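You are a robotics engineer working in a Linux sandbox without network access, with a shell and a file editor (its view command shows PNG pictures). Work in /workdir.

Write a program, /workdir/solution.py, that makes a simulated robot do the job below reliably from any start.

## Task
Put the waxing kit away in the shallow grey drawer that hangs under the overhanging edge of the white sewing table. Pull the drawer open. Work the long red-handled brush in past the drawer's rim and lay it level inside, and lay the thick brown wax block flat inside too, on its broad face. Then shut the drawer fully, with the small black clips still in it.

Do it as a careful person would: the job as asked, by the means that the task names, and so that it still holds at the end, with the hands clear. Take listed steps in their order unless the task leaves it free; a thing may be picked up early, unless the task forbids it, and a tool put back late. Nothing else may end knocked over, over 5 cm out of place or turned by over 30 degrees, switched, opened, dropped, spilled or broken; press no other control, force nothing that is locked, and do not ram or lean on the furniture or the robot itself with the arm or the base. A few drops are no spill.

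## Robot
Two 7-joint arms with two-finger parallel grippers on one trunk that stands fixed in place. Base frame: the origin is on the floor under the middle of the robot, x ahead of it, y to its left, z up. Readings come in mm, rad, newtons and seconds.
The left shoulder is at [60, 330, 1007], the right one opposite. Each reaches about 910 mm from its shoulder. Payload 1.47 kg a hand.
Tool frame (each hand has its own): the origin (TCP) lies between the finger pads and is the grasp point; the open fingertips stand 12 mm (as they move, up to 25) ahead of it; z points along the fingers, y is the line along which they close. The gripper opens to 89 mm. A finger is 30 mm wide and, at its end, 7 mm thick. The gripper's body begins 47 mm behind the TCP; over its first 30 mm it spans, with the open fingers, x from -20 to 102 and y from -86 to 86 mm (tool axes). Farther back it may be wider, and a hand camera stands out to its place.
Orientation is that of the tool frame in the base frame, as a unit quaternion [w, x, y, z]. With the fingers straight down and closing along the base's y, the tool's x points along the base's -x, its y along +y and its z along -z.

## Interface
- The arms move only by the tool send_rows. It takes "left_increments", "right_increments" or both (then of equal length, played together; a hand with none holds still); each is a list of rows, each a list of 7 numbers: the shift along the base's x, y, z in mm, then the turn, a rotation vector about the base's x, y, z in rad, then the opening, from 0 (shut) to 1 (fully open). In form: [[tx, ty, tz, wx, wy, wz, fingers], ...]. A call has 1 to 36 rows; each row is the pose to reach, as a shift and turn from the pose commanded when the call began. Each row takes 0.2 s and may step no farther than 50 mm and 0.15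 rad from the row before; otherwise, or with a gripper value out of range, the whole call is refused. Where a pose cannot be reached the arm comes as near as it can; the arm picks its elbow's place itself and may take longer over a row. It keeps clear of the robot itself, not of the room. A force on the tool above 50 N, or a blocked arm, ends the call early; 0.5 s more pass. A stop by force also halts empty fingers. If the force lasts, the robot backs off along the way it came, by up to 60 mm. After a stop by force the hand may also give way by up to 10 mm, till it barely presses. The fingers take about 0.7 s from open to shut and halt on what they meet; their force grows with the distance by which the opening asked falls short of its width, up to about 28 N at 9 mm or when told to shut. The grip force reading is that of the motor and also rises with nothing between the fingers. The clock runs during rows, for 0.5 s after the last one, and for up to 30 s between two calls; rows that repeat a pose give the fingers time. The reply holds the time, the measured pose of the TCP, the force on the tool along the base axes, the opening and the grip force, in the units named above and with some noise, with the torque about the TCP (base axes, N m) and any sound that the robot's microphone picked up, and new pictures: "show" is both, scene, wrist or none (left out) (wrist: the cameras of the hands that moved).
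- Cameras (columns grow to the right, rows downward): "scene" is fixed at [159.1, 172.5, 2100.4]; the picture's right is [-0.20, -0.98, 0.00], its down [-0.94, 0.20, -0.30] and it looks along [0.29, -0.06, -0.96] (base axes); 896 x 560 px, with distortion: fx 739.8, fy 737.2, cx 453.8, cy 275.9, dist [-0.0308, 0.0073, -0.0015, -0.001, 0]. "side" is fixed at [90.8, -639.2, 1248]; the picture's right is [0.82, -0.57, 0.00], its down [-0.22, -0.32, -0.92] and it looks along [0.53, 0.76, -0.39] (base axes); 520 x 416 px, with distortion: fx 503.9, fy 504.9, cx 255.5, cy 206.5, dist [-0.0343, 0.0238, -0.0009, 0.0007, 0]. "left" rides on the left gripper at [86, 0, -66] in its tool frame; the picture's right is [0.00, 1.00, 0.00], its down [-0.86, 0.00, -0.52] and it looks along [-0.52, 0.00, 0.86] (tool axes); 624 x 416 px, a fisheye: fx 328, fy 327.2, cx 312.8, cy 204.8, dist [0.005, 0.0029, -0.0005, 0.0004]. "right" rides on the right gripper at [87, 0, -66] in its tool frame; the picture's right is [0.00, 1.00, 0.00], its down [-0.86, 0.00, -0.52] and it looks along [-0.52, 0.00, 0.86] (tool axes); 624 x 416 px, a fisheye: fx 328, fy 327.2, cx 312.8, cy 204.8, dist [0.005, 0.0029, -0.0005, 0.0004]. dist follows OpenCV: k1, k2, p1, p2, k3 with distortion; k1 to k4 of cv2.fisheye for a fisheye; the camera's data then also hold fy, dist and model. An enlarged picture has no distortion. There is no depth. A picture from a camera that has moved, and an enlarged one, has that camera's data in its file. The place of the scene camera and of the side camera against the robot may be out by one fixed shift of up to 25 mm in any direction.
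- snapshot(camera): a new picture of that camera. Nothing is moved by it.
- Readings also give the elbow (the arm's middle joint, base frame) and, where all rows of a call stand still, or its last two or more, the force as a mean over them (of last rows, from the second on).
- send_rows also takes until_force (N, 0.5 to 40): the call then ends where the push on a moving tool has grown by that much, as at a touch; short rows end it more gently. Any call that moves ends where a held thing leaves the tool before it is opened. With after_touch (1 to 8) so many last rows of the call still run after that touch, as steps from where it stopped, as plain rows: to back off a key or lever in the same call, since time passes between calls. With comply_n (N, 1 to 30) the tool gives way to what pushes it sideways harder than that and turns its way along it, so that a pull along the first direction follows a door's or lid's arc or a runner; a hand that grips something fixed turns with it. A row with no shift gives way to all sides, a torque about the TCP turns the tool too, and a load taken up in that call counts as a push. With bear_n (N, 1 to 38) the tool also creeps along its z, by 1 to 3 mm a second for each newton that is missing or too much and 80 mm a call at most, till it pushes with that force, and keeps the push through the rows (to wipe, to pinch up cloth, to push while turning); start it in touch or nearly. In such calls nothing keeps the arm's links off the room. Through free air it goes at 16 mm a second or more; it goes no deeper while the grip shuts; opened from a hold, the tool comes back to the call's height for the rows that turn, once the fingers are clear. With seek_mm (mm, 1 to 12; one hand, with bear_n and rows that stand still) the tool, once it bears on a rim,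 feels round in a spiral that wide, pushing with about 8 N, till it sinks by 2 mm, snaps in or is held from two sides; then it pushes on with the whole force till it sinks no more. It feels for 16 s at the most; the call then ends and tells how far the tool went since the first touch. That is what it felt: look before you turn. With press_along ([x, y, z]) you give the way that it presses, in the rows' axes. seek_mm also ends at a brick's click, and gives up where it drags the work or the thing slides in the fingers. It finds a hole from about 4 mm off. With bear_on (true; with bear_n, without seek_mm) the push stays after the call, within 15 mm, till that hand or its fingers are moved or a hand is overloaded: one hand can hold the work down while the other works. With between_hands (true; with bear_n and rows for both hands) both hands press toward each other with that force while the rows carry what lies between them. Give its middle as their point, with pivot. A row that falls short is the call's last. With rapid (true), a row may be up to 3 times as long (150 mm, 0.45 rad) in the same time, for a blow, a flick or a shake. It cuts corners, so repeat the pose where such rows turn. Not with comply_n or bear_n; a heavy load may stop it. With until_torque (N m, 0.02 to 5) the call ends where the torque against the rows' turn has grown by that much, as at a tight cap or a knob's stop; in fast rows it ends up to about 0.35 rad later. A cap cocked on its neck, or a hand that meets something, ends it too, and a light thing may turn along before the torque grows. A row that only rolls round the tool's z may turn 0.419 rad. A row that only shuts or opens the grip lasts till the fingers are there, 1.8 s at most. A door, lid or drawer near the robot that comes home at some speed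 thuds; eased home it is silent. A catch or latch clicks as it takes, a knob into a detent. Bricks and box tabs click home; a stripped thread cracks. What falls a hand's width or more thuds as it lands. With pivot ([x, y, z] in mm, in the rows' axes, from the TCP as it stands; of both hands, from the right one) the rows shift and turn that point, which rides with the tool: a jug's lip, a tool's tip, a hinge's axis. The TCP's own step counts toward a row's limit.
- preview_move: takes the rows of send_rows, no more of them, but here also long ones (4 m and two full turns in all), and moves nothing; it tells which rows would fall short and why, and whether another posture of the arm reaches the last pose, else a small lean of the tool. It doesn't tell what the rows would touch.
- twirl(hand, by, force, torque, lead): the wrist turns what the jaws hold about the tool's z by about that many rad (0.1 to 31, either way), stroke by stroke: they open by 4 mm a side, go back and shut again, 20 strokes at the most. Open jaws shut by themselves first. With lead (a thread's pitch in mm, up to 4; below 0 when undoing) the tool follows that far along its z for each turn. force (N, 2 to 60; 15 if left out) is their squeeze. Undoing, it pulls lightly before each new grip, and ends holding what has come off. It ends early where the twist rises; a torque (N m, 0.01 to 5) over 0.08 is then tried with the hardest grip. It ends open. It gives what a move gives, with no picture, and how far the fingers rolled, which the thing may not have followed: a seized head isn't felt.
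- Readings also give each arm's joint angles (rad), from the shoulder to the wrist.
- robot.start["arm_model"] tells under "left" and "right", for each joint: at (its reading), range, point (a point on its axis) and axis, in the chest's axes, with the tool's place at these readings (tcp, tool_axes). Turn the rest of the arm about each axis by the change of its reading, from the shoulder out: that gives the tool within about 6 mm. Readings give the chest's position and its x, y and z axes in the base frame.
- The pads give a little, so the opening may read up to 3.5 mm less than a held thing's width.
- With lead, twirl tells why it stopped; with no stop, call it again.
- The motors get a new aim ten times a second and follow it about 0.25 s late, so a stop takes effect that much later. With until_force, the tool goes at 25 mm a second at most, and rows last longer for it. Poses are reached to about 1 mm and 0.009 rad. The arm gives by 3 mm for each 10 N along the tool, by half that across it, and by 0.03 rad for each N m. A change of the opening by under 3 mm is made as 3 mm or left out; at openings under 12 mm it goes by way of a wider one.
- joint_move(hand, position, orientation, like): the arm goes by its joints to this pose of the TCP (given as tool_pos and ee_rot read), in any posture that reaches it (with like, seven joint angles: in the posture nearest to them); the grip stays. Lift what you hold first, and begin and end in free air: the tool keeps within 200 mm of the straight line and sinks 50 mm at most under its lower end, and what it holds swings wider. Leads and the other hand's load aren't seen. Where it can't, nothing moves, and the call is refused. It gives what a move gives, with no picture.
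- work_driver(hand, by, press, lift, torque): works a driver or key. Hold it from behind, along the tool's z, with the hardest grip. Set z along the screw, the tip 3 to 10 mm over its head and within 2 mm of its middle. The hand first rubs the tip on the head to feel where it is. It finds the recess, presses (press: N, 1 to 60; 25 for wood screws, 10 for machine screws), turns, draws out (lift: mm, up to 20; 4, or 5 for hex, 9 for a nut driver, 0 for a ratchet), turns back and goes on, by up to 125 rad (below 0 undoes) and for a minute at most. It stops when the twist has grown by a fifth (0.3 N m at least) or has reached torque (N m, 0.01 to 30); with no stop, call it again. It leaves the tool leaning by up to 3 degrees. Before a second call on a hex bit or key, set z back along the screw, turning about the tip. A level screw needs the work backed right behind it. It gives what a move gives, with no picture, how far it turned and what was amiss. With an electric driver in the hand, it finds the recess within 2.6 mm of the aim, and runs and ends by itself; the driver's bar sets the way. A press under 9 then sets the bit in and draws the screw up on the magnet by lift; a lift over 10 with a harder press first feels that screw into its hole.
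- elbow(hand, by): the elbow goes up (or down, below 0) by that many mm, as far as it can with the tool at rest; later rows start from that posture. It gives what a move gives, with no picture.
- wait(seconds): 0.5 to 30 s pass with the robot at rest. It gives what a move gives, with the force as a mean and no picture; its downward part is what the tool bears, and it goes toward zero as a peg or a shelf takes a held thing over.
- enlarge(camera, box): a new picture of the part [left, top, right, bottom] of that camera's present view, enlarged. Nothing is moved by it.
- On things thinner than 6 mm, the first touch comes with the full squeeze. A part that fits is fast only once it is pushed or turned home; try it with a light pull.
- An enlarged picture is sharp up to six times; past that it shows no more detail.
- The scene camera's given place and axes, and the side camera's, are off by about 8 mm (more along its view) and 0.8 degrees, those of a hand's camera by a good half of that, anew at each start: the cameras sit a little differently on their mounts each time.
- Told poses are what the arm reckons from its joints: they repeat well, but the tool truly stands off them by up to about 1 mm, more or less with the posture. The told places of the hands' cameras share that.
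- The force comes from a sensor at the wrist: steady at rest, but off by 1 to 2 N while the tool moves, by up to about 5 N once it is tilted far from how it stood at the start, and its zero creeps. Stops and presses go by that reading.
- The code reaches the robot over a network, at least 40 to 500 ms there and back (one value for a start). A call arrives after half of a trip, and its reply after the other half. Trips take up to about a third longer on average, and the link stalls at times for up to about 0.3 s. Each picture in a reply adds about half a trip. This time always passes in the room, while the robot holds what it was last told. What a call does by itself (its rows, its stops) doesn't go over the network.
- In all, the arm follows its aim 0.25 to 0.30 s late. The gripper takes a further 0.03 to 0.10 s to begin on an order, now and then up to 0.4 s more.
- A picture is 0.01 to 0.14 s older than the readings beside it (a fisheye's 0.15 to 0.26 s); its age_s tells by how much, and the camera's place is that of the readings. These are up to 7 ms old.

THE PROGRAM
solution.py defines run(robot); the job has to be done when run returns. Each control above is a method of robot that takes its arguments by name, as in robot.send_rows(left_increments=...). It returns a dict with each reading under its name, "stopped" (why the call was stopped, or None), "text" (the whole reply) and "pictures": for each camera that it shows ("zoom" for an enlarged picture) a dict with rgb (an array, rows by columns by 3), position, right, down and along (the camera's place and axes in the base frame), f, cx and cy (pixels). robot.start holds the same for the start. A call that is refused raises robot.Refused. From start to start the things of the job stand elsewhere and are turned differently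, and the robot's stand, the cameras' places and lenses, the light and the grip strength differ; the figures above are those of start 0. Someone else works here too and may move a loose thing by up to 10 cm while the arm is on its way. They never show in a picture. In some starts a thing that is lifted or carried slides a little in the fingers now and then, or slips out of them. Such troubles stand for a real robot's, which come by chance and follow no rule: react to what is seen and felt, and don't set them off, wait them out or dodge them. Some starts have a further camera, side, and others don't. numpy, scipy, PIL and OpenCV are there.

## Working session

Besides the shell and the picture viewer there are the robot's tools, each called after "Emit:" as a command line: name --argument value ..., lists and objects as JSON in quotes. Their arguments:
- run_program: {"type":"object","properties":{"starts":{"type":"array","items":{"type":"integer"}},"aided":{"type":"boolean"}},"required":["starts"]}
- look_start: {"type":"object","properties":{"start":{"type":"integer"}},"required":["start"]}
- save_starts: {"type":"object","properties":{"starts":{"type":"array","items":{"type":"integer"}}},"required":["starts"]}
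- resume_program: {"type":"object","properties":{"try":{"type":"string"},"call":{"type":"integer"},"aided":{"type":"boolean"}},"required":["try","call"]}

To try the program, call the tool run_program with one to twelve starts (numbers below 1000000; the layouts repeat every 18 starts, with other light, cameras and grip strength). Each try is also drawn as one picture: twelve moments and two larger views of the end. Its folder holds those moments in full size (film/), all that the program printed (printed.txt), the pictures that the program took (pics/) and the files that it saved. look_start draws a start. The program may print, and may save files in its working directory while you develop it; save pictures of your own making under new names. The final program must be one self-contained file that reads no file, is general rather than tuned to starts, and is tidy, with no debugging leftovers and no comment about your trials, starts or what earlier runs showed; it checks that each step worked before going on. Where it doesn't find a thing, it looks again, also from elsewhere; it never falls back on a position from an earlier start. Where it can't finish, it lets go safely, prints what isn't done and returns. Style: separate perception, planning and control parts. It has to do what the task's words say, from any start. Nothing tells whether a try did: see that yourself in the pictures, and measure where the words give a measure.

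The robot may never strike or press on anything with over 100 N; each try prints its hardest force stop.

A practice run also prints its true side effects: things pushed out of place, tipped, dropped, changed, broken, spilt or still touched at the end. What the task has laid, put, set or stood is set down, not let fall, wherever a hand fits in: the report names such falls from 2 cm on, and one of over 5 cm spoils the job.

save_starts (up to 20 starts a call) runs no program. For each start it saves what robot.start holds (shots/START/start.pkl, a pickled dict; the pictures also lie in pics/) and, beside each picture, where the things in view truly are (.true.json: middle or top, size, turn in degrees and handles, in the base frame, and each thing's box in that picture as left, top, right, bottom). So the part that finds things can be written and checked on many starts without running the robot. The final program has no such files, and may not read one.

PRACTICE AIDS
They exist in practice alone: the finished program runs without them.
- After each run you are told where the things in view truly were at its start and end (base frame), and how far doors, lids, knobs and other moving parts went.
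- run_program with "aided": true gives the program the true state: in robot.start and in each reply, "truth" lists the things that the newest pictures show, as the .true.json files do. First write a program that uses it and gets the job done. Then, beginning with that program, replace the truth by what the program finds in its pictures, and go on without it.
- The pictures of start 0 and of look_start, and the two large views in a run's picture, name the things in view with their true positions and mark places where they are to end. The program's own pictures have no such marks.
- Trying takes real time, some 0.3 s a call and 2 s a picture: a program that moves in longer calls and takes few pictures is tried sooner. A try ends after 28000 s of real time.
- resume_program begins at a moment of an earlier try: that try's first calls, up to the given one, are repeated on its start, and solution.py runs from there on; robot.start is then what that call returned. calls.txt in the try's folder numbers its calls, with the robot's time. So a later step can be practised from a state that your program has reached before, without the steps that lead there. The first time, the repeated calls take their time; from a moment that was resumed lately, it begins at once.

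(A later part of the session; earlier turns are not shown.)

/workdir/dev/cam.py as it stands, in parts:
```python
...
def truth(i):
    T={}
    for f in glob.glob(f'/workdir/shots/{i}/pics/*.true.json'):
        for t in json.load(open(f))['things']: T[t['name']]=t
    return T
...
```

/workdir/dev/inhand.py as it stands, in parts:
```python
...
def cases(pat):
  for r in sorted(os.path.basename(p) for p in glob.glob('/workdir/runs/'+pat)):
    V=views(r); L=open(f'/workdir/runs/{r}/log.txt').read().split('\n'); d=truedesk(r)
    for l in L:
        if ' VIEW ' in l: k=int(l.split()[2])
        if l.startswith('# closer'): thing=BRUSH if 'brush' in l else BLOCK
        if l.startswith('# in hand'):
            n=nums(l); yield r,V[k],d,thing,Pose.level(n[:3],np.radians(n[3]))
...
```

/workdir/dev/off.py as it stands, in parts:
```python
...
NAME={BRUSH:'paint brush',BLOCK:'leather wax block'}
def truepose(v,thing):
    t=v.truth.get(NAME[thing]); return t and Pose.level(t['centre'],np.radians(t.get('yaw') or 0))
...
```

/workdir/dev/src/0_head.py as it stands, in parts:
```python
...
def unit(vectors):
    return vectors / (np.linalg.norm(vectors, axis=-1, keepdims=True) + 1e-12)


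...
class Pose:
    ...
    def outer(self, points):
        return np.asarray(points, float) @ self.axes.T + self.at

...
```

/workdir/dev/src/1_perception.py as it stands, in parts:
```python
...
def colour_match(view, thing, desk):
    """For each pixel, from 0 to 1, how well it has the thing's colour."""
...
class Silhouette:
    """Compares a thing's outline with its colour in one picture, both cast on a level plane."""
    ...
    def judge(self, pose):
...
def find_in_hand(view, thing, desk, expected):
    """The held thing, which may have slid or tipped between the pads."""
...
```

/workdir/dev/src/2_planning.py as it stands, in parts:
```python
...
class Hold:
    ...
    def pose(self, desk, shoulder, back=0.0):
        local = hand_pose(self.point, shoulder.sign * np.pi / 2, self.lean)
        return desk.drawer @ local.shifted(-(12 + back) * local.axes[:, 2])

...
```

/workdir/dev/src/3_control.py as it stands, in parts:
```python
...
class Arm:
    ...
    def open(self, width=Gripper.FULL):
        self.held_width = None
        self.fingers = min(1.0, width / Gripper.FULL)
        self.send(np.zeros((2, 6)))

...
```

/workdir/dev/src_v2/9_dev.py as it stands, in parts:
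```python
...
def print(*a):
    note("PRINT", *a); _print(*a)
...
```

```bash
cd /workdir && cat dev/src/2_planning.py dev/src/3_control.py
```

```text
# ======================================================================================
# Planning
# ======================================================================================

STAND_FRONT = 150.0           # the robot's own mounting plate ends here, at the handle's height
TIP_GAP = 2.0                 # between the fingertips and the surface that a thing lies on
RELEASE_PLAY = 7.0            # the jaws open this much wider than a thing inside the drawer
CARRY_LIFT = 35.0             # of a carried thing over a clear table


@dataclass(frozen=True)
class Shoulder:
    at: np.ndarray
    sign: int                 # +1 left, -1 right

    REACH, WRIST_OFFSET, WRIST_BACK = 628.0, 76.0, 247.0

    def middle_yaw(self, points):
        """The hand's yaw at these points for which the wrist is in the middle of its range."""
        offset = np.asarray(points)[..., :2] - self.at[:2]
        return np.arctan2(offset[..., 1], offset[..., 0]) + self.sign * np.pi

    def wrist_roll(self, points, yaw):
        return wrap(yaw - self.middle_yaw(points))

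    def forward_yaw(self, point):
        """The yaw nearest to 0 that keeps the wrist off its limit."""
        limit = self.middle_yaw(point) - self.sign * 2.7
        return self.sign * max(0.0, self.sign * float(limit))

    def overreach(self, hand):
        """By how much a pose of the hand lies beyond the arm's easy reach."""
        x, y, z = hand.inner(self.at)
        return float(np.hypot(np.hypot(x, y) - self.WRIST_OFFSET, z + self.WRIST_BACK)) - self.REACH

    def within_reach(self, hand):
        return hand.shifted(unit((self.at - hand.at) * [1, 1, 0]) * max(0.0, self.overreach(hand)))


@dataclass(frozen=True)
class Hold:
    """A way to hold the drawer, in its frame."""
    point: tuple
    lean: float
    opening: float
    widths: tuple             # what the shut jaws read when they have it
    room: float               # needed between the handle and the robot's mounting plate

    def pose(self, desk, shoulder, back=0.0):
        local = hand_pose(self.point, shoulder.sign * np.pi / 2, self.lean)
        return desk.drawer @ local.shifted(-(12 + back) * local.axes[:, 2])

    def farthest(self, desk):
        """How far the drawer can be out while it is held in this way."""
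        free = (desk.frame.at[0] - STAND_FRONT - self.room) / desk.frame.axes[0, 0]
        return float(np.clip(free, 0, Desk.TRAVEL - 2))


HANDLE = Hold((0, 0, 0), np.radians(45), 30, (5, 13), 110)
PANEL_TOP = Hold((39, 0, 30), 0.0, 30, (2, 11), 22)


def rest_pose(shoulder, desk):
    return hand_pose([360, shoulder.sign * 420, desk.top_z + 220], shoulder.sign * np.pi / 2)


def first_lookouts(shoulder, attempt):
    """Two high views ahead, for a table whose place is not known yet."""
    shift = np.array([-35, shoulder.sign * 45, 25]) * attempt
    places = [([385, shoulder.sign * 200, 1110], 10), ([470, shoulder.sign * 135, 1050], 14)]
    return [hand_pose(at + shift, shoulder.forward_yaw(at + shift), np.radians(lean)) for at, lean in places]


def front_lookout(shoulder, frame, y):
    """A view of the table's edge and of what hangs under it."""
    at = frame.outer([-75, y, 185])
    return hand_pose(at, shoulder.forward_yaw(at), np.radians(13))


def side_lookout(shoulder, frame, y):
    """A view along the table's edge: it tells an error in the camera's aim from one in the desk's place."""
    return frame @ hand_pose([-70, y, 200], shoulder.sign * np.pi / 2)


def drawer_lookouts(shoulder, desk):
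    """Two views down into the open drawer."""
    places = ((desk.uncovered - 45, 45), (125, 30))
    return [desk.drawer @ hand_pose([x, -shoulder.sign * y, 255], shoulder.sign * np.pi / 2) for x, y in places]


def table_lookout(shoulder, desk, y):
    at = desk.frame.outer([35, y - desk.frame.at[1], Desk.TOP + 260])
    return shoulder.within_reach(hand_pose(at, shoulder.forward_yaw(at), np.radians(13)))


def laid_out(places, points):
    """The ground plan of some points, put at each of the places (x, y, yaw)."""
    cos, sin = np.cos(places[:, 2:]), np.sin(places[:, 2:])
    x, y = points.T[:2]
    return np.stack([places[:, :1] + cos * x - sin * y, places[:, 1:2] + sin * x + cos * y], -1)


def place_of(pose, frame):
    return np.array([[*frame.inner(pose.at)[:2], pose.yaw - frame.yaw]])


class DistanceMap:
    """Distances in a plane to the nearest of some points."""
    HALF = 700

    def __init__(self, *point_sets):
        free = np.ones((2 * self.HALF, 2 * self.HALF), np.uint8)
        for points in point_sets:
            free[self.cell(points)] = 0
        self.distance = np.minimum(cv2.distanceTransform(free, cv2.DIST_L2, 5), 200)

    def cell(self, points):
        index = np.clip(np.round(points).astype(int) + self.HALF, 0, 2 * self.HALF - 1)
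        return index[..., 0], index[..., 1]

    def __call__(self, points):
        return self.distance[self.cell(points)]


def footprints(things, frame):
    """Distances, in the ground plan of a frame, to some things (a dict of their poses)."""
    return DistanceMap(*[laid_out(place_of(pose, frame), thing.footprint) for thing, pose in things.items()])


def hand_on(thing, grip):
    """The gripping hand's pose in the thing's frame."""
    axes = turn(UP * grip.yaw) @ FINGERS_DOWN @ turn([0, grip.pitch, 0])
    tips = Gripper.tips(grip.width)
    x, y, _ = [grip.along, 0, 0] - (tips - 10) * axes[:, 2]
    lowest = tips * np.cos(grip.pitch) + 15 * abs(np.sin(grip.pitch))
    return Pose(np.array([x, y, TIP_GAP + lowest - thing.height / 2]), axes)


def levelled(pose, grip):
    """A thing's pose, turned level about the place where it is gripped."""
    return Pose.level(pose.outer([grip.along, 0, 0]) - turn(UP * pose.yaw) @ [grip.along, 0, 0], pose.yaw)


def workable_grips(thing, pose, shoulder):
    """The thing's grips that the arm can take, each with the least pitch that it needs."""
    for rank, grip in enumerate(thing.grips):
        for pitch in np.radians([0, 8, -8, 15, -15, 22, 30, 38, 45]):
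            pitched = replace(grip, pitch=pitch)
            hand = levelled(pose, grip) @ hand_on(thing, pitched)
            if (shoulder.overreach(hand.shifted(UP * 35)) <= 0
                    and abs(shoulder.wrist_roll(hand.at, pose.yaw + grip.yaw)) < 2.6):
                yield pitched, 8 * (rank // 2) + 15 * abs(pitch)
                break


class DrawerRoom:
    """The free room in the open drawer, in its frame."""
    PLAY = 14.0               # how much wider than a thing the jaws open to take it here

    def __init__(self, desk, clips, stowed):
        self.desk, self.clips, self.stowed = desk, DistanceMap(clips), footprints(stowed, desk.drawer)

    def gap(self, places, points, heights=0.0):
        """The least clearance of points that come straight down to these heights over the floor."""
        flat = laid_out(places, points)
        x, y, z = flat[..., 0], flat[..., 1], heights + Desk.FLOOR
        beside_or_above = ((x - Desk.PANEL - 4, z - Desk.PANEL_HIGH),
                           (np.minimum(x - Desk.FRONT, Desk.HALF - np.abs(y)), z - Desk.RIM),
                           (self.desk.uncovered - x, z - Desk.TOP),
                           (self.clips(flat), heights - CLIP_HEIGHT),
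                           (self.stowed(flat), heights - BLOCK.height))
        return np.min([np.maximum(*pair).min(-1) for pair in beside_or_above], 0)

    def hand_gap(self, places, thing, hand, opening, lift=0.0):
        skin = hand.outer(Gripper.skin(opening))
        return self.gap(places, skin, skin[:, 2] + thing.height / 2 + lift)

    def best_place(self, thing, hand, width, shoulder, now):
        """The merit and pose of the best place for a thing at `now`, with `hand` in its frame."""
        drawer = self.desk.drawer
        roll_now = shoulder.wrist_roll(now.at, now.yaw + hand.yaw + np.pi)

        def merit(places):
            gaps = self.gap(places, thing.footprint)
            free = gaps > 0
            gaps[free] = np.minimum(gaps[free], self.hand_gap(places[free], thing, hand, width + RELEASE_PLAY))
            gaps[~free] = -100
            at = drawer.outer(np.c_[laid_out(places, hand.at[None])[:, 0], 0 * gaps])
            roll = shoulder.wrist_roll(at, places[:, 2] + drawer.yaw + hand.yaw + np.pi)
            room_taken = 0.01 * places[:, 0] + 0.005 * places[:, 1]
            return np.minimum(gaps, 14) - 1.2 * np.abs(roll - roll_now) - room_taken - 100 * (np.abs(roll) > 2.6)

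        places = combinations(np.arange(67, 235, 8), np.arange(-120, 121, 10), np.radians(np.arange(0, 360, 10)))
        coarse = places[np.argsort(merit(places))[-8:]]
        nearby = combinations(np.arange(-6, 7, 1.5), np.arange(-12, 13, 3), np.radians(np.arange(-7.5, 8, 2.5)))
        places = (coarse[:, None] + nearby).reshape(-1, 3)
        merits = merit(places)
        x, y, yaw = places[np.argmax(merits)]
        return float(merits.max()), drawer @ Pose.level([x, y, Desk.FLOOR + thing.height / 2], yaw)

    def grip_merit(self, thing, grip, pose, shoulder):
        pose = levelled(pose, grip)
        lift = pose.at[2] - thing.height / 2 - self.desk.floor_z
        place = place_of(pose, self.desk.drawer)
        gap = self.hand_gap(place, thing, hand_on(thing, grip), grip.width + self.PLAY, lift)[0]
        return 3 * min(gap, 6) - 20 * (gap <= 0) if gap > -6 else -np.inf

    def tipping_stroke(self, thing, pose, shoulder):
        """The start and end of a push by shut fingers that tips a thing off its edge.

        The push rises, as the pushed face does; a level one would only slide the thing along.
        """
        way = unit(pose.axes[:, 2] * [1, 1, 0])
        yaw = min(np.arctan2(way[1], way[0]) + [np.pi / 2, -np.pi / 2],
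                  key=lambda yaw: abs(shoulder.wrist_roll(pose.at, yaw)))
        upper_half = np.max(thing.footprint @ pose.axes[2, :2])
        over = hand_pose(pose.at + UP * (0.5 * upper_half + Gripper.tips(0)), yaw)
        strokes = [(over.shifted(-30 * side - 7 * UP), over.shifted(16 * side + 13 * UP)) for side in (way, -way)]

        def clearance(hand):
            skin = self.desk.drawer.inner(hand.outer(Gripper.skin(0)))
            return self.gap(np.zeros((1, 3)), skin, skin[:, 2] - Desk.FLOOR)[0]

        return max(strokes, key=lambda stroke: 10 * min(clearance(stroke[0]), 3) + clearance(stroke[1]))

    def route(self, thing, start, _place):
        return [start.at_height(self.desk.top_z + CARRY_LIFT + thing.height / 2)]

    def lies_well(self, thing, pose):
        """Whether the thing lies level on the bare floor, within the walls."""
        slope, lift = np.arcsin(pose.axes[2, 0]), pose.at[2] - thing.height / 2 - self.desk.floor_z
        core = thing.footprint - 5 * np.sign(thing.footprint)
        return (abs(slope) < np.radians(6) and pose.tilt < np.radians(15) and abs(lift) < 5
                and self.gap(place_of(pose, self.desk.drawer), core)[0] > 0)


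class TableRoom:
    """What else lies on the table round a thing, in the desk's frame."""
    PLAY = 22.0
    TALLEST = 80.0
    LANE = Desk.EDGE + 55     # things are carried along the table's edge, this far in

    def __init__(self, drawer, clutter, thing, pose):
        self.drawer, self.frame = drawer, drawer.desk.frame
        points = self.frame.inner(clutter)[:, :2]
        self.clutter = DistanceMap(points[footprints({thing: pose}, self.frame)(points) > 1.3 * thing.height])

    def grip_merit(self, thing, grip, pose, shoulder):
        """How well a grip suits both the thing's surroundings and a place in the drawer."""
        hand = hand_on(thing, grip)
        skin = hand.outer(Gripper.skin(min(grip.width + self.PLAY, Gripper.FULL)))
        crowded = self.clutter(laid_out(place_of(pose, self.frame), skin))[0] < 3
        lowest = np.min(skin[crowded, 2] + thing.height / 2, initial=self.TALLEST)
        return self.drawer.best_place(thing, hand, grip.width, shoulder, pose)[0] - 0.2 * (self.TALLEST - lowest)

    def is_clear(self, thing, stops):
        """Whether the thing passes over nothing from stop to stop; a wide turn may go either way round."""
        legs = list(zip(stops, stops[1:]))
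        legs += [(a, a + [0, 0, 2 * np.pi]) for a, b in legs if abs(b[2] - a[2]) > 1]
        swept = np.vstack([np.linspace(a, b, 40) for a, b in legs])
        return self.clutter(laid_out(swept, thing.footprint)).min() > 5

    def route(self, thing, start, place):
        """Poses for a carried thing: over the table, turned where there is room, then out over its place."""
        here, there = place_of(start, self.frame)[0], place_of(place, self.frame)[0]
        there[2] = here[2] + wrap(there[2] - here[2])
        turning_ys = np.clip(here[1] + np.arange(-200, 201, 25), Desk.RIGHT_END + 70, Desk.LEFT_END - 70)
        routes = [np.array([here, [self.LANE, y, here[2]], [self.LANE, y, there[2]],
                            [self.LANE, there[1] + aside, there[2]], there])
                  for aside in (0, -25, 25, -50, 50)
                  for y in sorted(turning_ys, key=lambda y: 2 * abs(y - here[1]) + abs(y - there[1]))]
        clear = next((stops for stops in routes if self.is_clear(thing, stops)), None)
        stops, lift = (routes[0], self.TALLEST + 20) if clear is None else (clear, CARRY_LIFT)
        return [self.frame @ Pose.level([x, y, Desk.TOP + lift + thing.height / 2], yaw) for x, y, yaw in stops]


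def choose_grip(thing, pose, shoulder, room, missed):
    """The best grip on a thing at `pose` in this room, or None. Grips that have missed count for less."""
    merits = {grip: room.grip_merit(thing, grip, pose, shoulder) - cost - 12 * missed.count((grip.along, grip.width))
              for grip, cost in workable_grips(thing, pose, shoulder)}
    return max((grip for grip in merits if merits[grip] > -np.inf), key=merits.get, default=None)


# ======================================================================================
# Control
# ======================================================================================

class Slipped(Trouble):
    """The held thing left the fingers."""


class Arm:
    """Moves one arm and keeps its newest readings."""
    MAX_ROWS, MAX_TURN = 34, 0.13

    def __init__(self, robot, side):
        self.robot, self.side, self.reply = robot, side, robot.start
        base = np.add(robot.start["chest position"], robot.start["arm_model"][side]["point"][0])
        self.shoulder = Shoulder(base, 1 if side == "left" else -1)
        self.fingers = min(1.0, self.width / Gripper.FULL)
        self.mount = ORIGIN
        self.held_width = None
        wrist = self.reply[side + "_joint angles"][6]
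        self.yaw = float(self.shoulder.middle_yaw(self.pose.at)) + self.shoulder.sign * wrist

    @property
    def pose(self):
        w, x, y, z = self.reply[self.side + "_ee_rot"]
        return Pose(np.array(self.reply[self.side + "_tool_pos"], float),
                    Rotation.from_quat([x, y, z, w]).as_matrix())

    @property
    def width(self):
        return float(self.reply[self.side + "_gripper_width"])

    @property
    def force(self):
        return np.array(self.reply[self.side + "_force"], float)

    def send(self, motions, **options):
        """Play rows of shift and turn. Returns why the call stopped early, or None."""
        rows = [[*map(float, motion), self.fingers] for motion in motions]
        self.reply = self.robot.send_rows(**{self.side + "_increments": rows}, **options)
        stopped = self.reply["stopped"]
        if self.held_width is not None and (self.width < 0.5 * self.held_width or "left the tool" in str(stopped)):
            self.held_width = None
            raise Slipped(f"what the {self.side} hand held has left the fingers")
        return stopped

    def look(self):
        self.send(np.zeros((2, 6)), show="wrist")
        return View(self.reply["pictures"][self.side], self.pose, self.width, self.mount)

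    def look_from(self, pose):
        self.fingers = 1.0
        self.move(pose, exact=False)
        return self.look()

    def open(self, width=Gripper.FULL):
        self.held_width = None
        self.fingers = min(1.0, width / Gripper.FULL)
        self.send(np.zeros((2, 6)))

    def shut(self):
        self.fingers = 0.0
        self.send(np.zeros((3, 6)))
        return self.width

    @staticmethod
    def coordinates(pose, near_yaw):
        """Position, yaw (unwound to lie near the given one) and tilt of a hand's pose."""
        axis = np.cross(-UP, pose.axes[:, 2])
        tilt = unit(axis) * np.arctan2(np.linalg.norm(axis), -pose.axes[2, 2])
        yaw = Pose(pose.at, turn(-tilt) @ pose.axes @ FINGERS_DOWN).yaw
        return np.r_[pose.at, near_yaw + wrap(yaw - near_yaw), tilt[:2]]

    def move(self, target, step=45.0, exact=True):
        """Go straight to a pose, easing in and out, and turning the way that the wrist allows."""
        end = self.coordinates(target, self.shoulder.middle_yaw(target.at))
        for _ in range(5):
            here = self.pose
            start = self.coordinates(here, self.yaw)
            change = end - start
            angle = abs(change[3]) + np.linalg.norm(change[4:])
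            rows = 1.5 * max(np.linalg.norm(change[:3]) / step, angle / self.MAX_TURN) + 1
            calls = np.ceil(rows / self.MAX_ROWS)
            time = np.linspace(0, 1, int(np.ceil(rows / calls)) + 1)[1:]
            path = start + np.outer(3 * time ** 2 - 2 * time ** 3, change / calls)
            axes = [turn([*c[4:], 0]) @ turn(UP * c[3]) @ FINGERS_DOWN for c in path]
            motions = np.c_[path[:, :3] - here.at, turn_vector(axes @ here.axes.T)]
            self.yaw = (start[3] + path[-1, 3]) / 2
            stopped = self.send(np.vstack([motions, motions[-1]]))
            if stopped:
                raise Trouble(f"the {self.side} arm was stopped: {stopped}")
            if calls == 1:
                break
        short = end - self.coordinates(self.pose, self.yaw)
        if exact and (np.linalg.norm(short[:3]) > 8 or np.abs(short[3:]).max() > 0.08):
            raise Trouble(f"the {self.side} arm falls short of its aim")

    def swing(self, target):
        """Go by the joints to a pose high in free air, ending with the elbow up."""
        middle, sign = self.shoulder.middle_yaw(target.at), self.shoulder.sign
        yaw = self.coordinates(target, middle)[3]
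        posture = [np.pi - sign * middle, -0.3, 0, 2.2, 0, 1.2, sign * (yaw - middle)]
        x, y, z, w = map(float, Rotation.from_matrix(target.axes).as_quat())
        try:
            self.reply = self.robot.joint_move(hand=self.side, position=target.at.tolist(),
                                               orientation=[w, x, y, z], like=list(map(float, posture)))
            self.yaw = yaw
        except self.robot.Refused:
            self.move(target, exact=False)

    def feel(self, shift, force, step=5.0, **options):
        """Shift slowly until the push grows by `force`. Returns whether it did."""
        rows = max(1, int(np.ceil(np.linalg.norm(shift) / step)))
        for count in map(len, np.array_split(np.arange(rows), np.ceil(rows / self.MAX_ROWS))):
            motions = np.outer(np.arange(1, count + 1) / rows, np.r_[shift, 0, 0, 0])
            if self.send(motions, until_force=force, **options):
                return True
        return False

    def rise_to(self, z):
        if z > self.pose.at[2] + 3:
            self.move(self.pose.at_height(z), step=30, exact=False)
```

```bash
cd /workdir && cat dev/src/4_job.py dev/src/9_dev.py
```

```text
# ======================================================================================
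# The job
# ======================================================================================

class Job:
    def __init__(self, robot):
        self.left, self.right = self.arms = Arm(robot, "left"), Arm(robot, "right")
        self.desk = None
        self.homes = {}       # for each hold, where the hand is with the drawer shut
        self.inside = {}      # the poses of the kit's things that are in the drawer
        self.clips = None
        self.false_leads, self.missed_grips = [], []

    def use(self, arm):
        """Take the other arm out of the way, and this one up clear of the table's things."""
        self.rest(self.right if arm is self.left else self.left)
        arm.rise_to(self.desk.top_z + 125)
        return arm

    def rest(self, arm):
        pose = rest_pose(arm.shoulder, self.desk)
        if np.linalg.norm(arm.pose.at - pose.at) > 30:
            arm.rise_to(self.desk.top_z + 170)
            arm.swing(pose)

    def arm_near(self, y):
        return self.left if y > 0 else self.right

    def let_go(self):
        """Set down what a hand still holds where it is, and take the hand off it."""
        for arm in self.arms:
            if arm.fingers == 0:
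                if arm.held_width is not None:
                    arm.held_width = None
                    arm.feel(UP * (self.desk.floor_z + 20 - arm.pose.at[2]), force=4)
                arm.open(arm.width + 12)
                arm.feel(-60 * arm.pose.axes[:, 2], force=10)

    # ---- finding the drawer ----------------------------------------------------------

    def survey(self, arm, attempt):
        """Two high views ahead, which also show how the hand's camera is mounted."""
        arm.fingers, views = 1.0, []
        for pose in first_lookouts(arm.shoulder, attempt):
            arm.swing(pose)
            views.append(arm.look())
        arm.mount = measure_mount(views) or arm.mount
        return [view.remounted(arm.mount) for view in views]

    def find_desk(self):
        for attempt in range(3):
            left, right = cameras = [self.survey(arm, attempt) for arm in self.arms]
            table = find_table(left, right)
            for arm, views in zip(self.arms, cameras):
                y = arm.shoulder.sign * (135 + 50 * attempt)
                views.append(arm.look_from(front_lookout(arm.shoulder, table, y)))
                views.append(arm.look_from(side_lookout(arm.shoulder, table, 1.3 * y)))
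            fit = fit_desk(cameras, find_drawer(left + right, table))
            note("table", table, fit and fit[0])  # DEV
            if fit:
                frame, (self.left.mount, self.right.mount) = fit
                self.desk, self.homes = Desk(frame), {}
                return
        raise Trouble("the drawer was not found")

    # ---- moving the drawer -----------------------------------------------------------

    @property
    def drawer_arm(self):
        """The arm farther from the handle: the nearer one would fold up during the pull."""
        return self.arm_near(25 - self.desk.frame.at[1])

    def take_hold(self, arm, hold):
        ready = hold.pose(self.desk, arm.shoulder, back=35)
        arm.fingers = hold.opening / Gripper.FULL
        arm.move(ready.at_height(self.desk.top_z + 90))
        arm.move(ready, step=25)
        blocked = arm.feel(hold.pose(self.desk, arm.shoulder).at - arm.pose.at, force=6)
        return not blocked and hold.widths[0] <= arm.shut() <= hold.widths[1]

    def slide_drawer(self, hold, goal):
        """Bring the drawer to an opening; at 0, ease it home against its stop."""
        arm = self.use(self.drawer_arm)
        inward, lag = self.desk.frame.axes[:, 0], 0.0
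        if self.take_hold(arm, hold):
            home = self.homes.setdefault(hold, arm.pose.at + self.desk.opening * inward)

            def opening():
                # The hand may sit deeper or less deep on its hold, which shows in its height.
                x, _, z = (home - arm.pose.at) @ self.desk.frame.axes
                return float(x + z * np.tan(hold.lean))

            blocked = arm.feel(inward * (opening() - max(goal, 6)), force=40, step=8)
            if goal == 0:
                for force in (8, 15, 15):
                    if arm.feel(inward * min(opening() + 12, 30), force, step=1) and opening() < 1.5:
                        break
            elif not blocked:
                # Under load the hand trails its aim, and it catches up once it has let go.
                lag = float(np.clip(opening() - goal, -20, 20))
                arm.feel(inward * lag, force=10, step=2)
            self.desk = replace(self.desk, opening=max(0.0, opening()))
            note("slid", opening())  # DEV
        arm.open(hold.opening)
        arm.feel(-32 * arm.pose.axes[:, 2] - lag * inward, force=10)

    def look_at_drawer(self, arm):
        """Views of the drawer, from above if it is open; they also tell how far that is."""
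        if self.desk.opening > 60:
            lookouts, edges = drawer_lookouts(arm.shoulder, self.desk), RIM_EDGES
        else:
            lookouts, edges = [front_lookout(arm.shoulder, self.desk.drawer, 0)], PANEL_EDGES
        views = [self.use(arm).look_from(pose) for pose in lookouts]
        seen = measure_opening(views, self.desk, edges)
        note("opening", self.desk.opening, seen)  # DEV
        if abs(seen - self.desk.opening) > 5:
            self.desk = replace(self.desk, opening=max(0.0, seen))
        return views

    def look_inside(self):
        """Note how the kit and the clips lie in the drawer, always seen from the same side."""
        views = self.look_at_drawer(self.right)
        poses = {thing: find_in_drawer(views, thing, self.desk, self.inside.get(thing)) for thing in KIT}
        self.inside = {thing: pose for thing, pose in poses.items() if pose is not None}
        covered = footprints(self.inside, self.desk.drawer)(self.clips.cells) < 20
        self.clips.update(views[-1], self.desk, covered)
        note("inside", [(t.name, p, np.degrees(p.tilt)) for t, p in self.inside.items()])  # DEV
        note("clips", 100 * len(self.clips.points) / self.clips.first_area, self.clips.points.min(0), self.clips.points.max(0))  # DEV

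    def open_drawer(self):
        for _ in range(3):
            for hold, least in ((HANDLE, 0), (PANEL_TOP, 100)):
                if least <= self.desk.opening < hold.farthest(self.desk) - 8:
                    self.slide_drawer(hold, hold.farthest(self.desk))
            if self.desk.opening < 5:
                self.use(self.drawer_arm)
                self.find_desk()
                continue
            view = self.look_at_drawer(self.right)[-1]
            if self.desk.opening > PANEL_TOP.farthest(self.desk) - 12:
                self.clips = ClipMap(view, self.desk)
                note("clips", len(self.clips.points), self.clips.points.min(0), self.clips.points.max(0))  # DEV
                return
        raise Trouble("the drawer did not come open")

    def shut_drawer(self):
        for _ in range(3):
            if self.desk.opening > HANDLE.farthest(self.desk) + 8:
                self.slide_drawer(PANEL_TOP, HANDLE.farthest(self.desk))
            if self.desk.opening <= HANDLE.farthest(self.desk) + 8:
                self.slide_drawer(HANDLE, 0)
            self.look_at_drawer(self.drawer_arm)
            if self.desk.opening < 2.5:
                return
        raise Trouble("the drawer did not go fully shut")

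    # ---- putting a thing away --------------------------------------------------------

    def drawer_room(self, thing):
        others = {other: pose for other, pose in self.inside.items() if other is not thing}
        return DrawerRoom(self.desk, self.clips.points, others)

    def lies_well(self, thing):
        return thing in self.inside and self.drawer_room(thing).lies_well(thing, self.inside[thing])

    def search_table(self, thing):
        """Look over the table from one place after another until the thing shows."""
        for y in (-190, 230, -400, 430, -20):
            y = y if thing is BRUSH else 40 - y
            arm = self.use(self.arm_near(y))
            view = arm.look_from(table_lookout(arm.shoulder, self.desk, y))
            for found in find_on_table(view, thing, self.desk):
                note("sighting", thing.name, found.pose, found.quality, found.in_view)  # DEV
                tried = any(np.linalg.norm(found.pose.at - lead) < 35 for lead in self.false_leads)
                if found.quality > 0.6 and found.in_view > 0.3 and not tried:
                    clutter = clutter_on_table(view, self.desk)
                    return found.pose, TableRoom(self.drawer_room(thing), clutter, thing, found.pose)
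        self.false_leads.clear()
        raise Trouble(f"the {thing.name} was not found")

    def look_closer(self, arm, thing, grip, pose, height):
        """Where the thing lies as seen from this high over its grip, or None."""
        arm.move(arm.shoulder.within_reach((pose @ hand_on(thing, grip)).shifted(UP * height)))
        for found in find_on_table(arm.look(), thing, self.desk):
            note("closer", thing.name, found.pose, found.quality, found.in_view)  # DEV
            if found.quality > 0.62 and found.in_view > 0.75 and np.linalg.norm(found.pose.at - pose.at) < 130:
                return Pose.level(found.pose.at, pose.yaw + thing.turn_between(pose, found.pose))
        return None

    def reach_on_table(self, thing):
        """Bring a hand down over the thing, following it if it is moved meanwhile."""
        pose = None
        for _ in range(8):
            if pose is None:
                pose, room = self.search_table(thing)
            arm = self.use(self.arm_near(pose.at[1]))
            grip = choose_grip(thing, pose, arm.shoulder, room, self.missed_grips)
            note("grip", grip)  # DEV
            lead, arm.fingers = pose, 1.0
            pose = self.look_closer(arm, thing, grip, lead, 110) if grip else None
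            if pose is None:
                self.false_leads.append(lead.at)
            elif thing.apart(lead, pose) < 15:
                arm.fingers = min(1.0, (grip.width + room.PLAY) / Gripper.FULL)
                lead, pose = pose, self.look_closer(arm, thing, grip, pose, thing.height + 14)
                if pose is not None and thing.apart(lead, pose) < 15:
                    return arm, grip, pose, room
        raise Trouble(f"the {thing.name} could not be reached")

    def reach_in_drawer(self, thing):
        """Bring a hand over the thing in the drawer. Close to clips, it is taken higher up."""
        room = self.drawer_room(thing)
        arm = self.use(self.arm_near(self.inside[thing].at[1]))
        for higher in (0, CLIP_HEIGHT):
            pose = self.inside[thing].shifted(UP * higher)
            grip = choose_grip(thing, pose, arm.shoulder, room, self.missed_grips)
            note("grip", grip)  # DEV
            if grip:
                pose = levelled(pose, grip)
                arm.fingers = (grip.width + room.PLAY) / Gripper.FULL
                arm.move((pose @ hand_on(thing, grip)).at_height(self.desk.top_z + 60))
                return arm, grip, pose, room
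        raise Trouble(f"the hand has no room round the {thing.name}")

    def grasp(self, arm, thing, grip, pose):
        """Shut the fingers on a thing below them. Returns its pose in the tool frame."""
        hand = pose @ hand_on(thing, grip)
        self.missed_grips.append((grip.along, grip.width))
        arm.move(hand.at_height(arm.pose.at[2]))
        if arm.feel(hand.at - arm.pose.at, force=4, step=3):
            if arm.pose.at[2] > hand.at[2] + thing.height / 2 - 2 * TIP_GAP:
                raise Trouble(f"the fingers met something on their way to the {thing.name}")
            arm.move(arm.pose.shifted(UP * (TIP_GAP + Gripper.tips(grip.width) - Gripper.tips(arm.width))))
        if abs(arm.shut() - grip.width) > 6:
            raise Trouble(f"the fingers missed the {thing.name}")
        arm.held_width = arm.width
        self.missed_grips.clear()
        # The pads centre and square the thing; only what the hand missed along them remains.
        return hand_on(thing, grip).inverse().shifted(arm.pose.inner(hand.at) * [1, 0, 1])

    def set_down(self, arm, thing, grip, in_hand):
        """See how the thing sits in the fingers by now, and lower it onto a free place."""
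        for _ in range(3):
            expected = arm.pose @ in_hand
            seen = find_in_hand(arm.look(), thing, self.desk, expected)
            note("in hand", expected, seen.pose, np.degrees(seen.pose.tilt), seen.quality, seen.in_view)  # DEV
            now = seen.pose if seen.quality > 0.6 else expected
            lowest = now.outer(np.insert(thing.footprint, 2, 0, 1))[:, 2].min()
            sag = max(0.0, expected.at[2] - lowest)
            now = levelled(now, grip).at_height(expected.at[2])
            in_hand = arm.pose.inverse() @ now
            merit, place = self.drawer_room(thing).best_place(thing, in_hand.inverse(), arm.width, arm.shoulder, now)
            note("place", merit, self.desk.drawer.inverse() @ place, place)  # DEV
            target, carrying = place @ in_hand.inverse(), arm.pose.at[2]
            arm.move(target.at_height(carrying), step=20)
            if not arm.feel(target.at + UP * (10 + sag) - arm.pose.at, force=5):
                arm.feel(-UP * (16 + sag), force=5, step=1.5)
            note("touch", arm.pose.at - target.at)  # DEV
            if arm.pose.at[2] < target.at[2] + thing.height:
                arm.open(arm.width + RELEASE_PLAY)
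                arm.feel(UP * 80, force=8)
                return
            arm.rise_to(carrying)
        raise Trouble(f"the {thing.name} did not get down to the drawer's floor")

    def carry_in(self, thing):
        reach = self.reach_in_drawer if thing in self.inside else self.reach_on_table
        arm, grip, pose, room = reach(thing)
        in_hand = self.grasp(arm, thing, grip, pose)
        _, place = self.drawer_room(thing).best_place(thing, in_hand.inverse(), arm.width, arm.shoulder, pose)
        for stop in room.route(thing, pose, place):
            arm.move(arm.shoulder.within_reach(stop @ in_hand.inverse()), step=25)
        self.set_down(arm, thing, grip, in_hand)

    def tip_over(self, thing):
        pose = self.inside[thing]
        arm = self.use(self.arm_near(pose.at[1]))
        start, end = self.drawer_room(thing).tipping_stroke(thing, pose, arm.shoulder)
        arm.fingers = 0.0
        arm.move(start.at_height(self.desk.top_z + 60))
        if not arm.feel(start.at - arm.pose.at, force=4):
            arm.feel(end.at - start.at, force=6, step=3)
        arm.feel(UP * 60, force=8)
        arm.fingers = 0.3

    def stow(self, thing):
        """Lay the thing in the drawer; take it up again if it fell in or doesn't lie well."""
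        fell = False
        for _ in range(8):
            try:
                if thing in self.inside and self.inside[thing].tilt > np.radians(60):
                    self.tip_over(thing)
                    fell = True
                else:
                    self.carry_in(thing)
                    fell = False
            except Trouble as trouble:
                print("Setback:", trouble)
                fell = fell or isinstance(trouble, Slipped)
                self.let_go()
            self.look_inside()
            if self.lies_well(thing) and not fell:
                return
        if not self.lies_well(thing):
            raise Trouble(f"the {thing.name} could not be laid in the drawer")
        print(f"Not done: the {thing.name} lies where it fell, as it could not be taken up again")

    def check_contents(self):
        for thing in KIT:
            if not self.lies_well(thing):
                self.stow(thing)
        if not self.clips.all_there:
            raise Trouble("not all of the clips show in the drawer")


def run(robot):
    job = Job(robot)
    steps = [("find the drawer", job.find_desk),
             ("open the drawer", job.open_drawer),
             ("lay the brush in it", lambda: job.stow(BRUSH)),
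             ("lay the wax block in it", lambda: job.stow(BLOCK)),
             ("check what is in it", job.check_contents),
             ("shut the drawer", job.shut_drawer)]
    for index, (_, step) in enumerate(steps):
        try:
            step()
        except (Trouble, robot.Refused) as trouble:
            job.let_go()
            print(f"Stopped, as {trouble}. Not done:", ", ".join(name for name, _ in steps[index:]))
            return
    print("Done")


# ---- development logging ----
import time as _time
_LOG = []
def _f(v):
    if isinstance(v, Pose): return "<%.1f %.1f %.1f @%.1f>" % (*v.at, np.degrees(v.yaw))
    if isinstance(v, Grip): return "G(%d %d w%d p%d)" % (v.along, round(np.degrees(v.yaw)), v.width, round(np.degrees(v.pitch)))
    if isinstance(v, (tuple, list, np.ndarray)): return "(" + " ".join(_f(x) for x in v) + ")"
    if isinstance(v, (float, np.floating)): return "%.2f" % v
    return str(v)
def note(*a):
    _LOG.append("# " + " ".join(_f(v) for v in a))
class _Spy:
    def __init__(s, r): s.r = r; s.n = 0; s.start = r.start; s.Refused = r.Refused; s.t = _time.process_time()
    def __getattr__(s, k):
        def call(**kw):
            cpu = _time.process_time() - s.t
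            rep = getattr(s.r, k)(**kw); s.n += 1
            h = "left" if "left_increments" in kw or kw.get("hand") == "left" else "right"
            if h + "_tool_pos" in rep:
                rows = kw.get(h + "_increments", [[0]*7])
                _LOG.append("%d t%.0f %s %s n%d d%s %s -> %s F%s w%s q%s %s %s %s" % (s.n, rep["time_s"], "cpu%.1f" % cpu if cpu > .5 else "", h[0], len(rows), np.round(rows[-1][:3]).astype(int).tolist(),
                    {a: b for a, b in kw.items() if a in ("until_force","comply_n")} or "", rep[h + "_tool_pos"], rep[h + "_force"], rep[h + "_gripper_width"], np.round(rep[h + "_joint angles"], 1).tolist(),
                    "STOP " + str(rep["stopped"]).replace("the force on the tool changed by as much as was asked", "touch") if rep["stopped"] else "", [l for l in rep["text"].split("\n") if not l.startswith(("left", "right", "chest", "time_s"))] or "",
                    [(t["name"][-5:], t["centre"], t.get("yaw"), t.get("tilt")) for t in rep.get("truth", []) if t["name"] in ("paint brush", "leather wax block")] if rep.get("pictures") and "truth" in rep else ""))
            s.t = _time.process_time()
            return rep
        return call
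_VIEWS = []
_look = Arm.look
def _look2(self):
    v = _look(self); _VIEWS.append(dict(picture=v.picture, at=v.tool.at, axes=v.tool.axes, opening=v.opening, mount=np.r_[self.mount.at, turn_vector(self.mount.axes)], tag=__import__('sys')._getframe(1).f_code.co_name, side=self.side, truth=self.reply.get("truth"), call=self.robot.n))
    _LOG[-1] = "%d VIEW %d " % (self.robot.n, len(_VIEWS) - 1) + " ".join("%s%s@%s/%s" % (t["name"][-5:], t["centre"], t.get("yaw"), t.get("tilt")) for t in self.reply.get("truth", []) if t["name"] in ("paint brush", "leather wax block")).replace(".0", "")
    return v
Arm.look = _look2
_run = run
_print = print
def print(*a):
    note("PRINT", *a); _print(*a)
def run(robot):
    try: _run(_Spy(robot))
    finally:
        import pickle; pickle.dump(_VIEWS, open("views.pkl", "wb"))
        open("log.txt", "w").write("\n".join(_LOG).replace(", ", ",") + "\n")
```

```bash
cd /workdir && cat dev/inhand.py && cat dev/off.py && cat dev/edit.py && ls . && ls runs 2>/dev/null | tail -5
```

```text
exec(open('/workdir/dev/off.py').read())
import re
def nums(l): return [float(x) for x in re.findall(r'-?\d+\.?\d*',l)]
def cases(pat):
  for r in sorted(os.path.basename(p) for p in glob.glob('/workdir/runs/'+pat)):
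    V=views(r); L=open(f'/workdir/runs/{r}/log.txt').read().split('\n'); d=truedesk(r)
    for l in L:
        if ' VIEW ' in l: k=int(l.split()[2])
        if l.startswith('# closer'): thing=BRUSH if 'brush' in l else BLOCK
        if l.startswith('# in hand'):
            n=nums(l); yield r,V[k],d,thing,Pose.level(n[:3],np.radians(n[3]))
if __name__=='__main__':
  for r,v,d,thing,e in cases('01[23]_*'):
    t=truepose(v,thing)
    if t and thing is BLOCK:
        s=find_in_hand(v,thing,d,e); x=unit(v.tool.axes[:,0]*[1,1,0])
        print(r[9:],'true slide %.0f %.0f t%s'%((t.at-e.at)@x,(t.at-e.at)[2],v.truth[NAME[thing]].get('tilt')),'| seen %.0f %.0f t%.0f q%.2f'%((s.pose.at-e.at)@x,(s.pose.at-e.at)[2],np.degrees(s.pose.tilt),s.quality))
  ims=[]
  for s in (112,114,2033):
    r,v,d,thing,e=list(cases(f'020_start{s}'))[-1]; f=find_in_hand(v,thing,d,e)
    ims+=[draw(v,f.pose.outer(thing.coloured[0]),scale=1),np.repeat((colour_match(v,thing,d)*v.clear*255).astype(np.uint8)[...,None],3,2)]
  mont(ims,2,0.8)
import pickle, sys, time, glob, os
for p in ('0_head','1_perception','2_planning'):
    exec(open(f'/workdir/dev/src/{p}.py').read())
np.set_printoptions(linewidth=200,suppress=True,precision=2)
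HANDLES=[(605,-50),(605,-100),(555,-50),(605,-50),(555,-50),(605,-50),(505,-100),(555,-100),(605,0),(555,-50),(505,100),(605,-100),(555,0),(555,-150),(555,-50),(555,-50),(405,0),(505,0)]
def truedesk(run,opening=238): return Desk(Pose.level([*HANDLES[int(run.split('start')[1])%18],740],0),opening)
def views(run,first=False):
    V=pickle.load(open(f'/workdir/runs/{run}/views.pkl','rb'))
    mounts={}
    for d in (V[::-1] if first else V):
        if np.any(d['mount']): mounts[d['side']]=ORIGIN.moved(d['mount'])
    out=[]
    sw=None if first else pickle.load(open('/workdir/dev/sw.pkl','rb')).get(run)
    for d in V:
        v=View(d['picture'],Pose(d['at'],d['axes']),d['opening'],mounts.get(d['side'],ORIGIN))
        if sw is not None: v=v.swivelled(sw[3:] if d['side']=='right' else sw[:3])
        v.truth={t['name']:t for t in (d['truth'] or [])}; v.side=d['side']; v.call=d['call']; v.tag=d.get('tag'); out.append(v)
    return out
NAME={BRUSH:'paint brush',BLOCK:'leather wax block'}
def truepose(v,thing):
    t=v.truth.get(NAME[thing]); return t and Pose.level(t['centre'],np.radians(t.get('yaw') or 0))
def draw(view, pts, scale=2, col=(0,255,0), img=None):
    if img is None: img=cv2.resize(view.rgb[...,::-1].copy(),None,fx=scale,fy=scale,interpolation=cv2.INTER_CUBIC)
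    for p in view.project(np.reshape(pts,(-1,3))):
        cv2.circle(img,tuple(np.round((p+.5)*scale-.5).astype(int).tolist()),1,col,-1)
    return img
def mont(ims,cols,scale=1,out='/workdir/pics/a.png'):
    h=max(i.shape[0] for i in ims); w=max(i.shape[1] for i in ims)
    ims=[cv2.copyMakeBorder(np.ascontiguousarray(i),0,h-i.shape[0],0,w-i.shape[1],0) for i in ims]
    while len(ims)%cols: ims.append(ims[0]*0)
    cv2.imwrite(out,cv2.resize(np.vstack([np.hstack(ims[i:i+cols]) for i in range(0,len(ims),cols)]),None,fx=scale,fy=scale,interpolation=cv2.INTER_AREA))
def P(p): return "<%.1f %.1f %.1f @%.1f/%.1f>"%(*p.at,np.degrees(p.yaw),np.degrees(p.tilt))
def err(thing,p,t): return "[%5.1f %5.1f %5.1f @%5.1f/%4.1f]"%(*(p.at-t.at),np.degrees(thing.turn_between(t,p)),np.degrees(p.tilt))
def note(*a): pass
def sub(f,a,b):
    p='/workdir/dev/src/'+f; s=open(p).read(); assert s.count(a)==1,(f,a,s.count(a)); open(p,'w').write(s.replace(a,b))
def between(f,a,b,new):
    p='/workdir/dev/src/'+f; s=open(p).read(); assert s.count(a)==1,(f,a,s.count(a)); i=s.index(a); j=s.index(b,i); open(p,'w').write(s[:i]+new+s[j:])
dev
pics
runs
shots
solution.py
start0
tools_list.py
020_start2017
020_start2018
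020_start2024
020_start2031
020_start2033
```

```bash
cd /workdir && cat > dev/inhand2.py <<'EOF'
__name__='x'
exec(open('/workdir/dev/inhand.py').read())
for pat in ('01[23]_*','014_*','020_*'):
  for r,v,d,thing,e in cases(pat):
    t=truepose(v,thing)
    s=find_in_hand(v,thing,d,e); x=unit(v.tool.axes[:,0]*[1,1,0])
    m=colour_match(v,thing,d)
    q0=Silhouette(v,thing,m,e.outer(thing.coloured.mean((0,1)))).judge(e)[0]
    sl=(s.pose.at-e.at)@x
    if abs(sl)>2.5 or (t and abs((t.at-e.at)@x)>2.5) or s.quality<0.8:
        print(r,thing.name[:5],('true %.0f %.0f t%s'%((t.at-e.at)@x,(t.at-e.at)[2],v.truth[NAME[thing]].get('tilt'))) if t else '','| seen %.0f %.0f t%.0f q%.2f q0 %.2f'%(sl,(s.pose.at-e.at)[2],np.degrees(s.pose.tilt),s.quality,q0))
EOF
time python3 dev/inhand2.py
```

```text
012_start2 brush true -0 0 t1 | seen 3 2 t5 q0.75 q0 0.79
012_start3 brush true -1 -1 t0 | seen 2 1 t3 q0.78 q0 0.80
012_start4 wax b true -3 -2 t0 | seen -4 -3 t1 q0.81 q0 0.84
012_start5 brush true -1 0 t0 | seen 3 4 t2 q0.87 q0 0.88
012_start7 brush true 0 -1 t0 | seen 3 2 t0 q0.94 q0 0.88
013_start0 wax b true -4 0 t1 | seen 1 3 t1 q0.89 q0 0.78
013_start12 wax b true -3 -0 t0 | seen -4 -4 t3 q0.92 q0 0.94
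013_start14 wax b true -2 -1 t0 | seen -3 -4 t2 q0.94 q0 0.94
013_start17 brush true -1 0 t0 | seen 3 2 t0 q0.95 q0 0.82
013_start17 wax b true -0 -5 t1 | seen -5 -10 t4 q0.91 q0 0.78
014_start102 wax b  | seen 3 0 t1 q0.94 q0 0.84
014_start103 brush  | seen 3 3 t3 q0.85 q0 0.84
014_start105 wax b  | seen 5 2 t1 q0.96 q0 0.75
014_start109 brush  | seen 1 1 t4 q0.75 q0 0.79
014_start109 wax b  | seen 5 4 t24 q0.74 q0 0.71
014_start110 brush  | seen 3 2 t6 q0.75 q0 0.75
014_start111 brush  | seen 1 3 t5 q0.71 q0 0.72
020_start112 wax b  | seen -7 -5 t4 q0.93 q0 0.90
020_start113 brush  | seen 4 -1 t3 q0.81 q0 0.52
020_start114 wax b  | seen -6 -8 t8 q0.72 q0 0.78
020_start117 brush  | seen 3 -1 t4 q0.95 q0 0.81
020_start2017 brush  | seen 3 3 t0 q0.96 q0 0.81
020_start2018 brush  | seen 4 -2 t6 q0.84 q0 0.44
020_start2031 wax b  | seen -5 -6 t3 q0.93 q0 0.93
020_start2033 brush  | seen 4 1 t0 q0.89 q0 0.80
020_start2033 wax b  | seen -3 -4 t4 q0.79 q0 0.81
real	0m9.664s
user	0m9.246s
sys	0m0.486s
```

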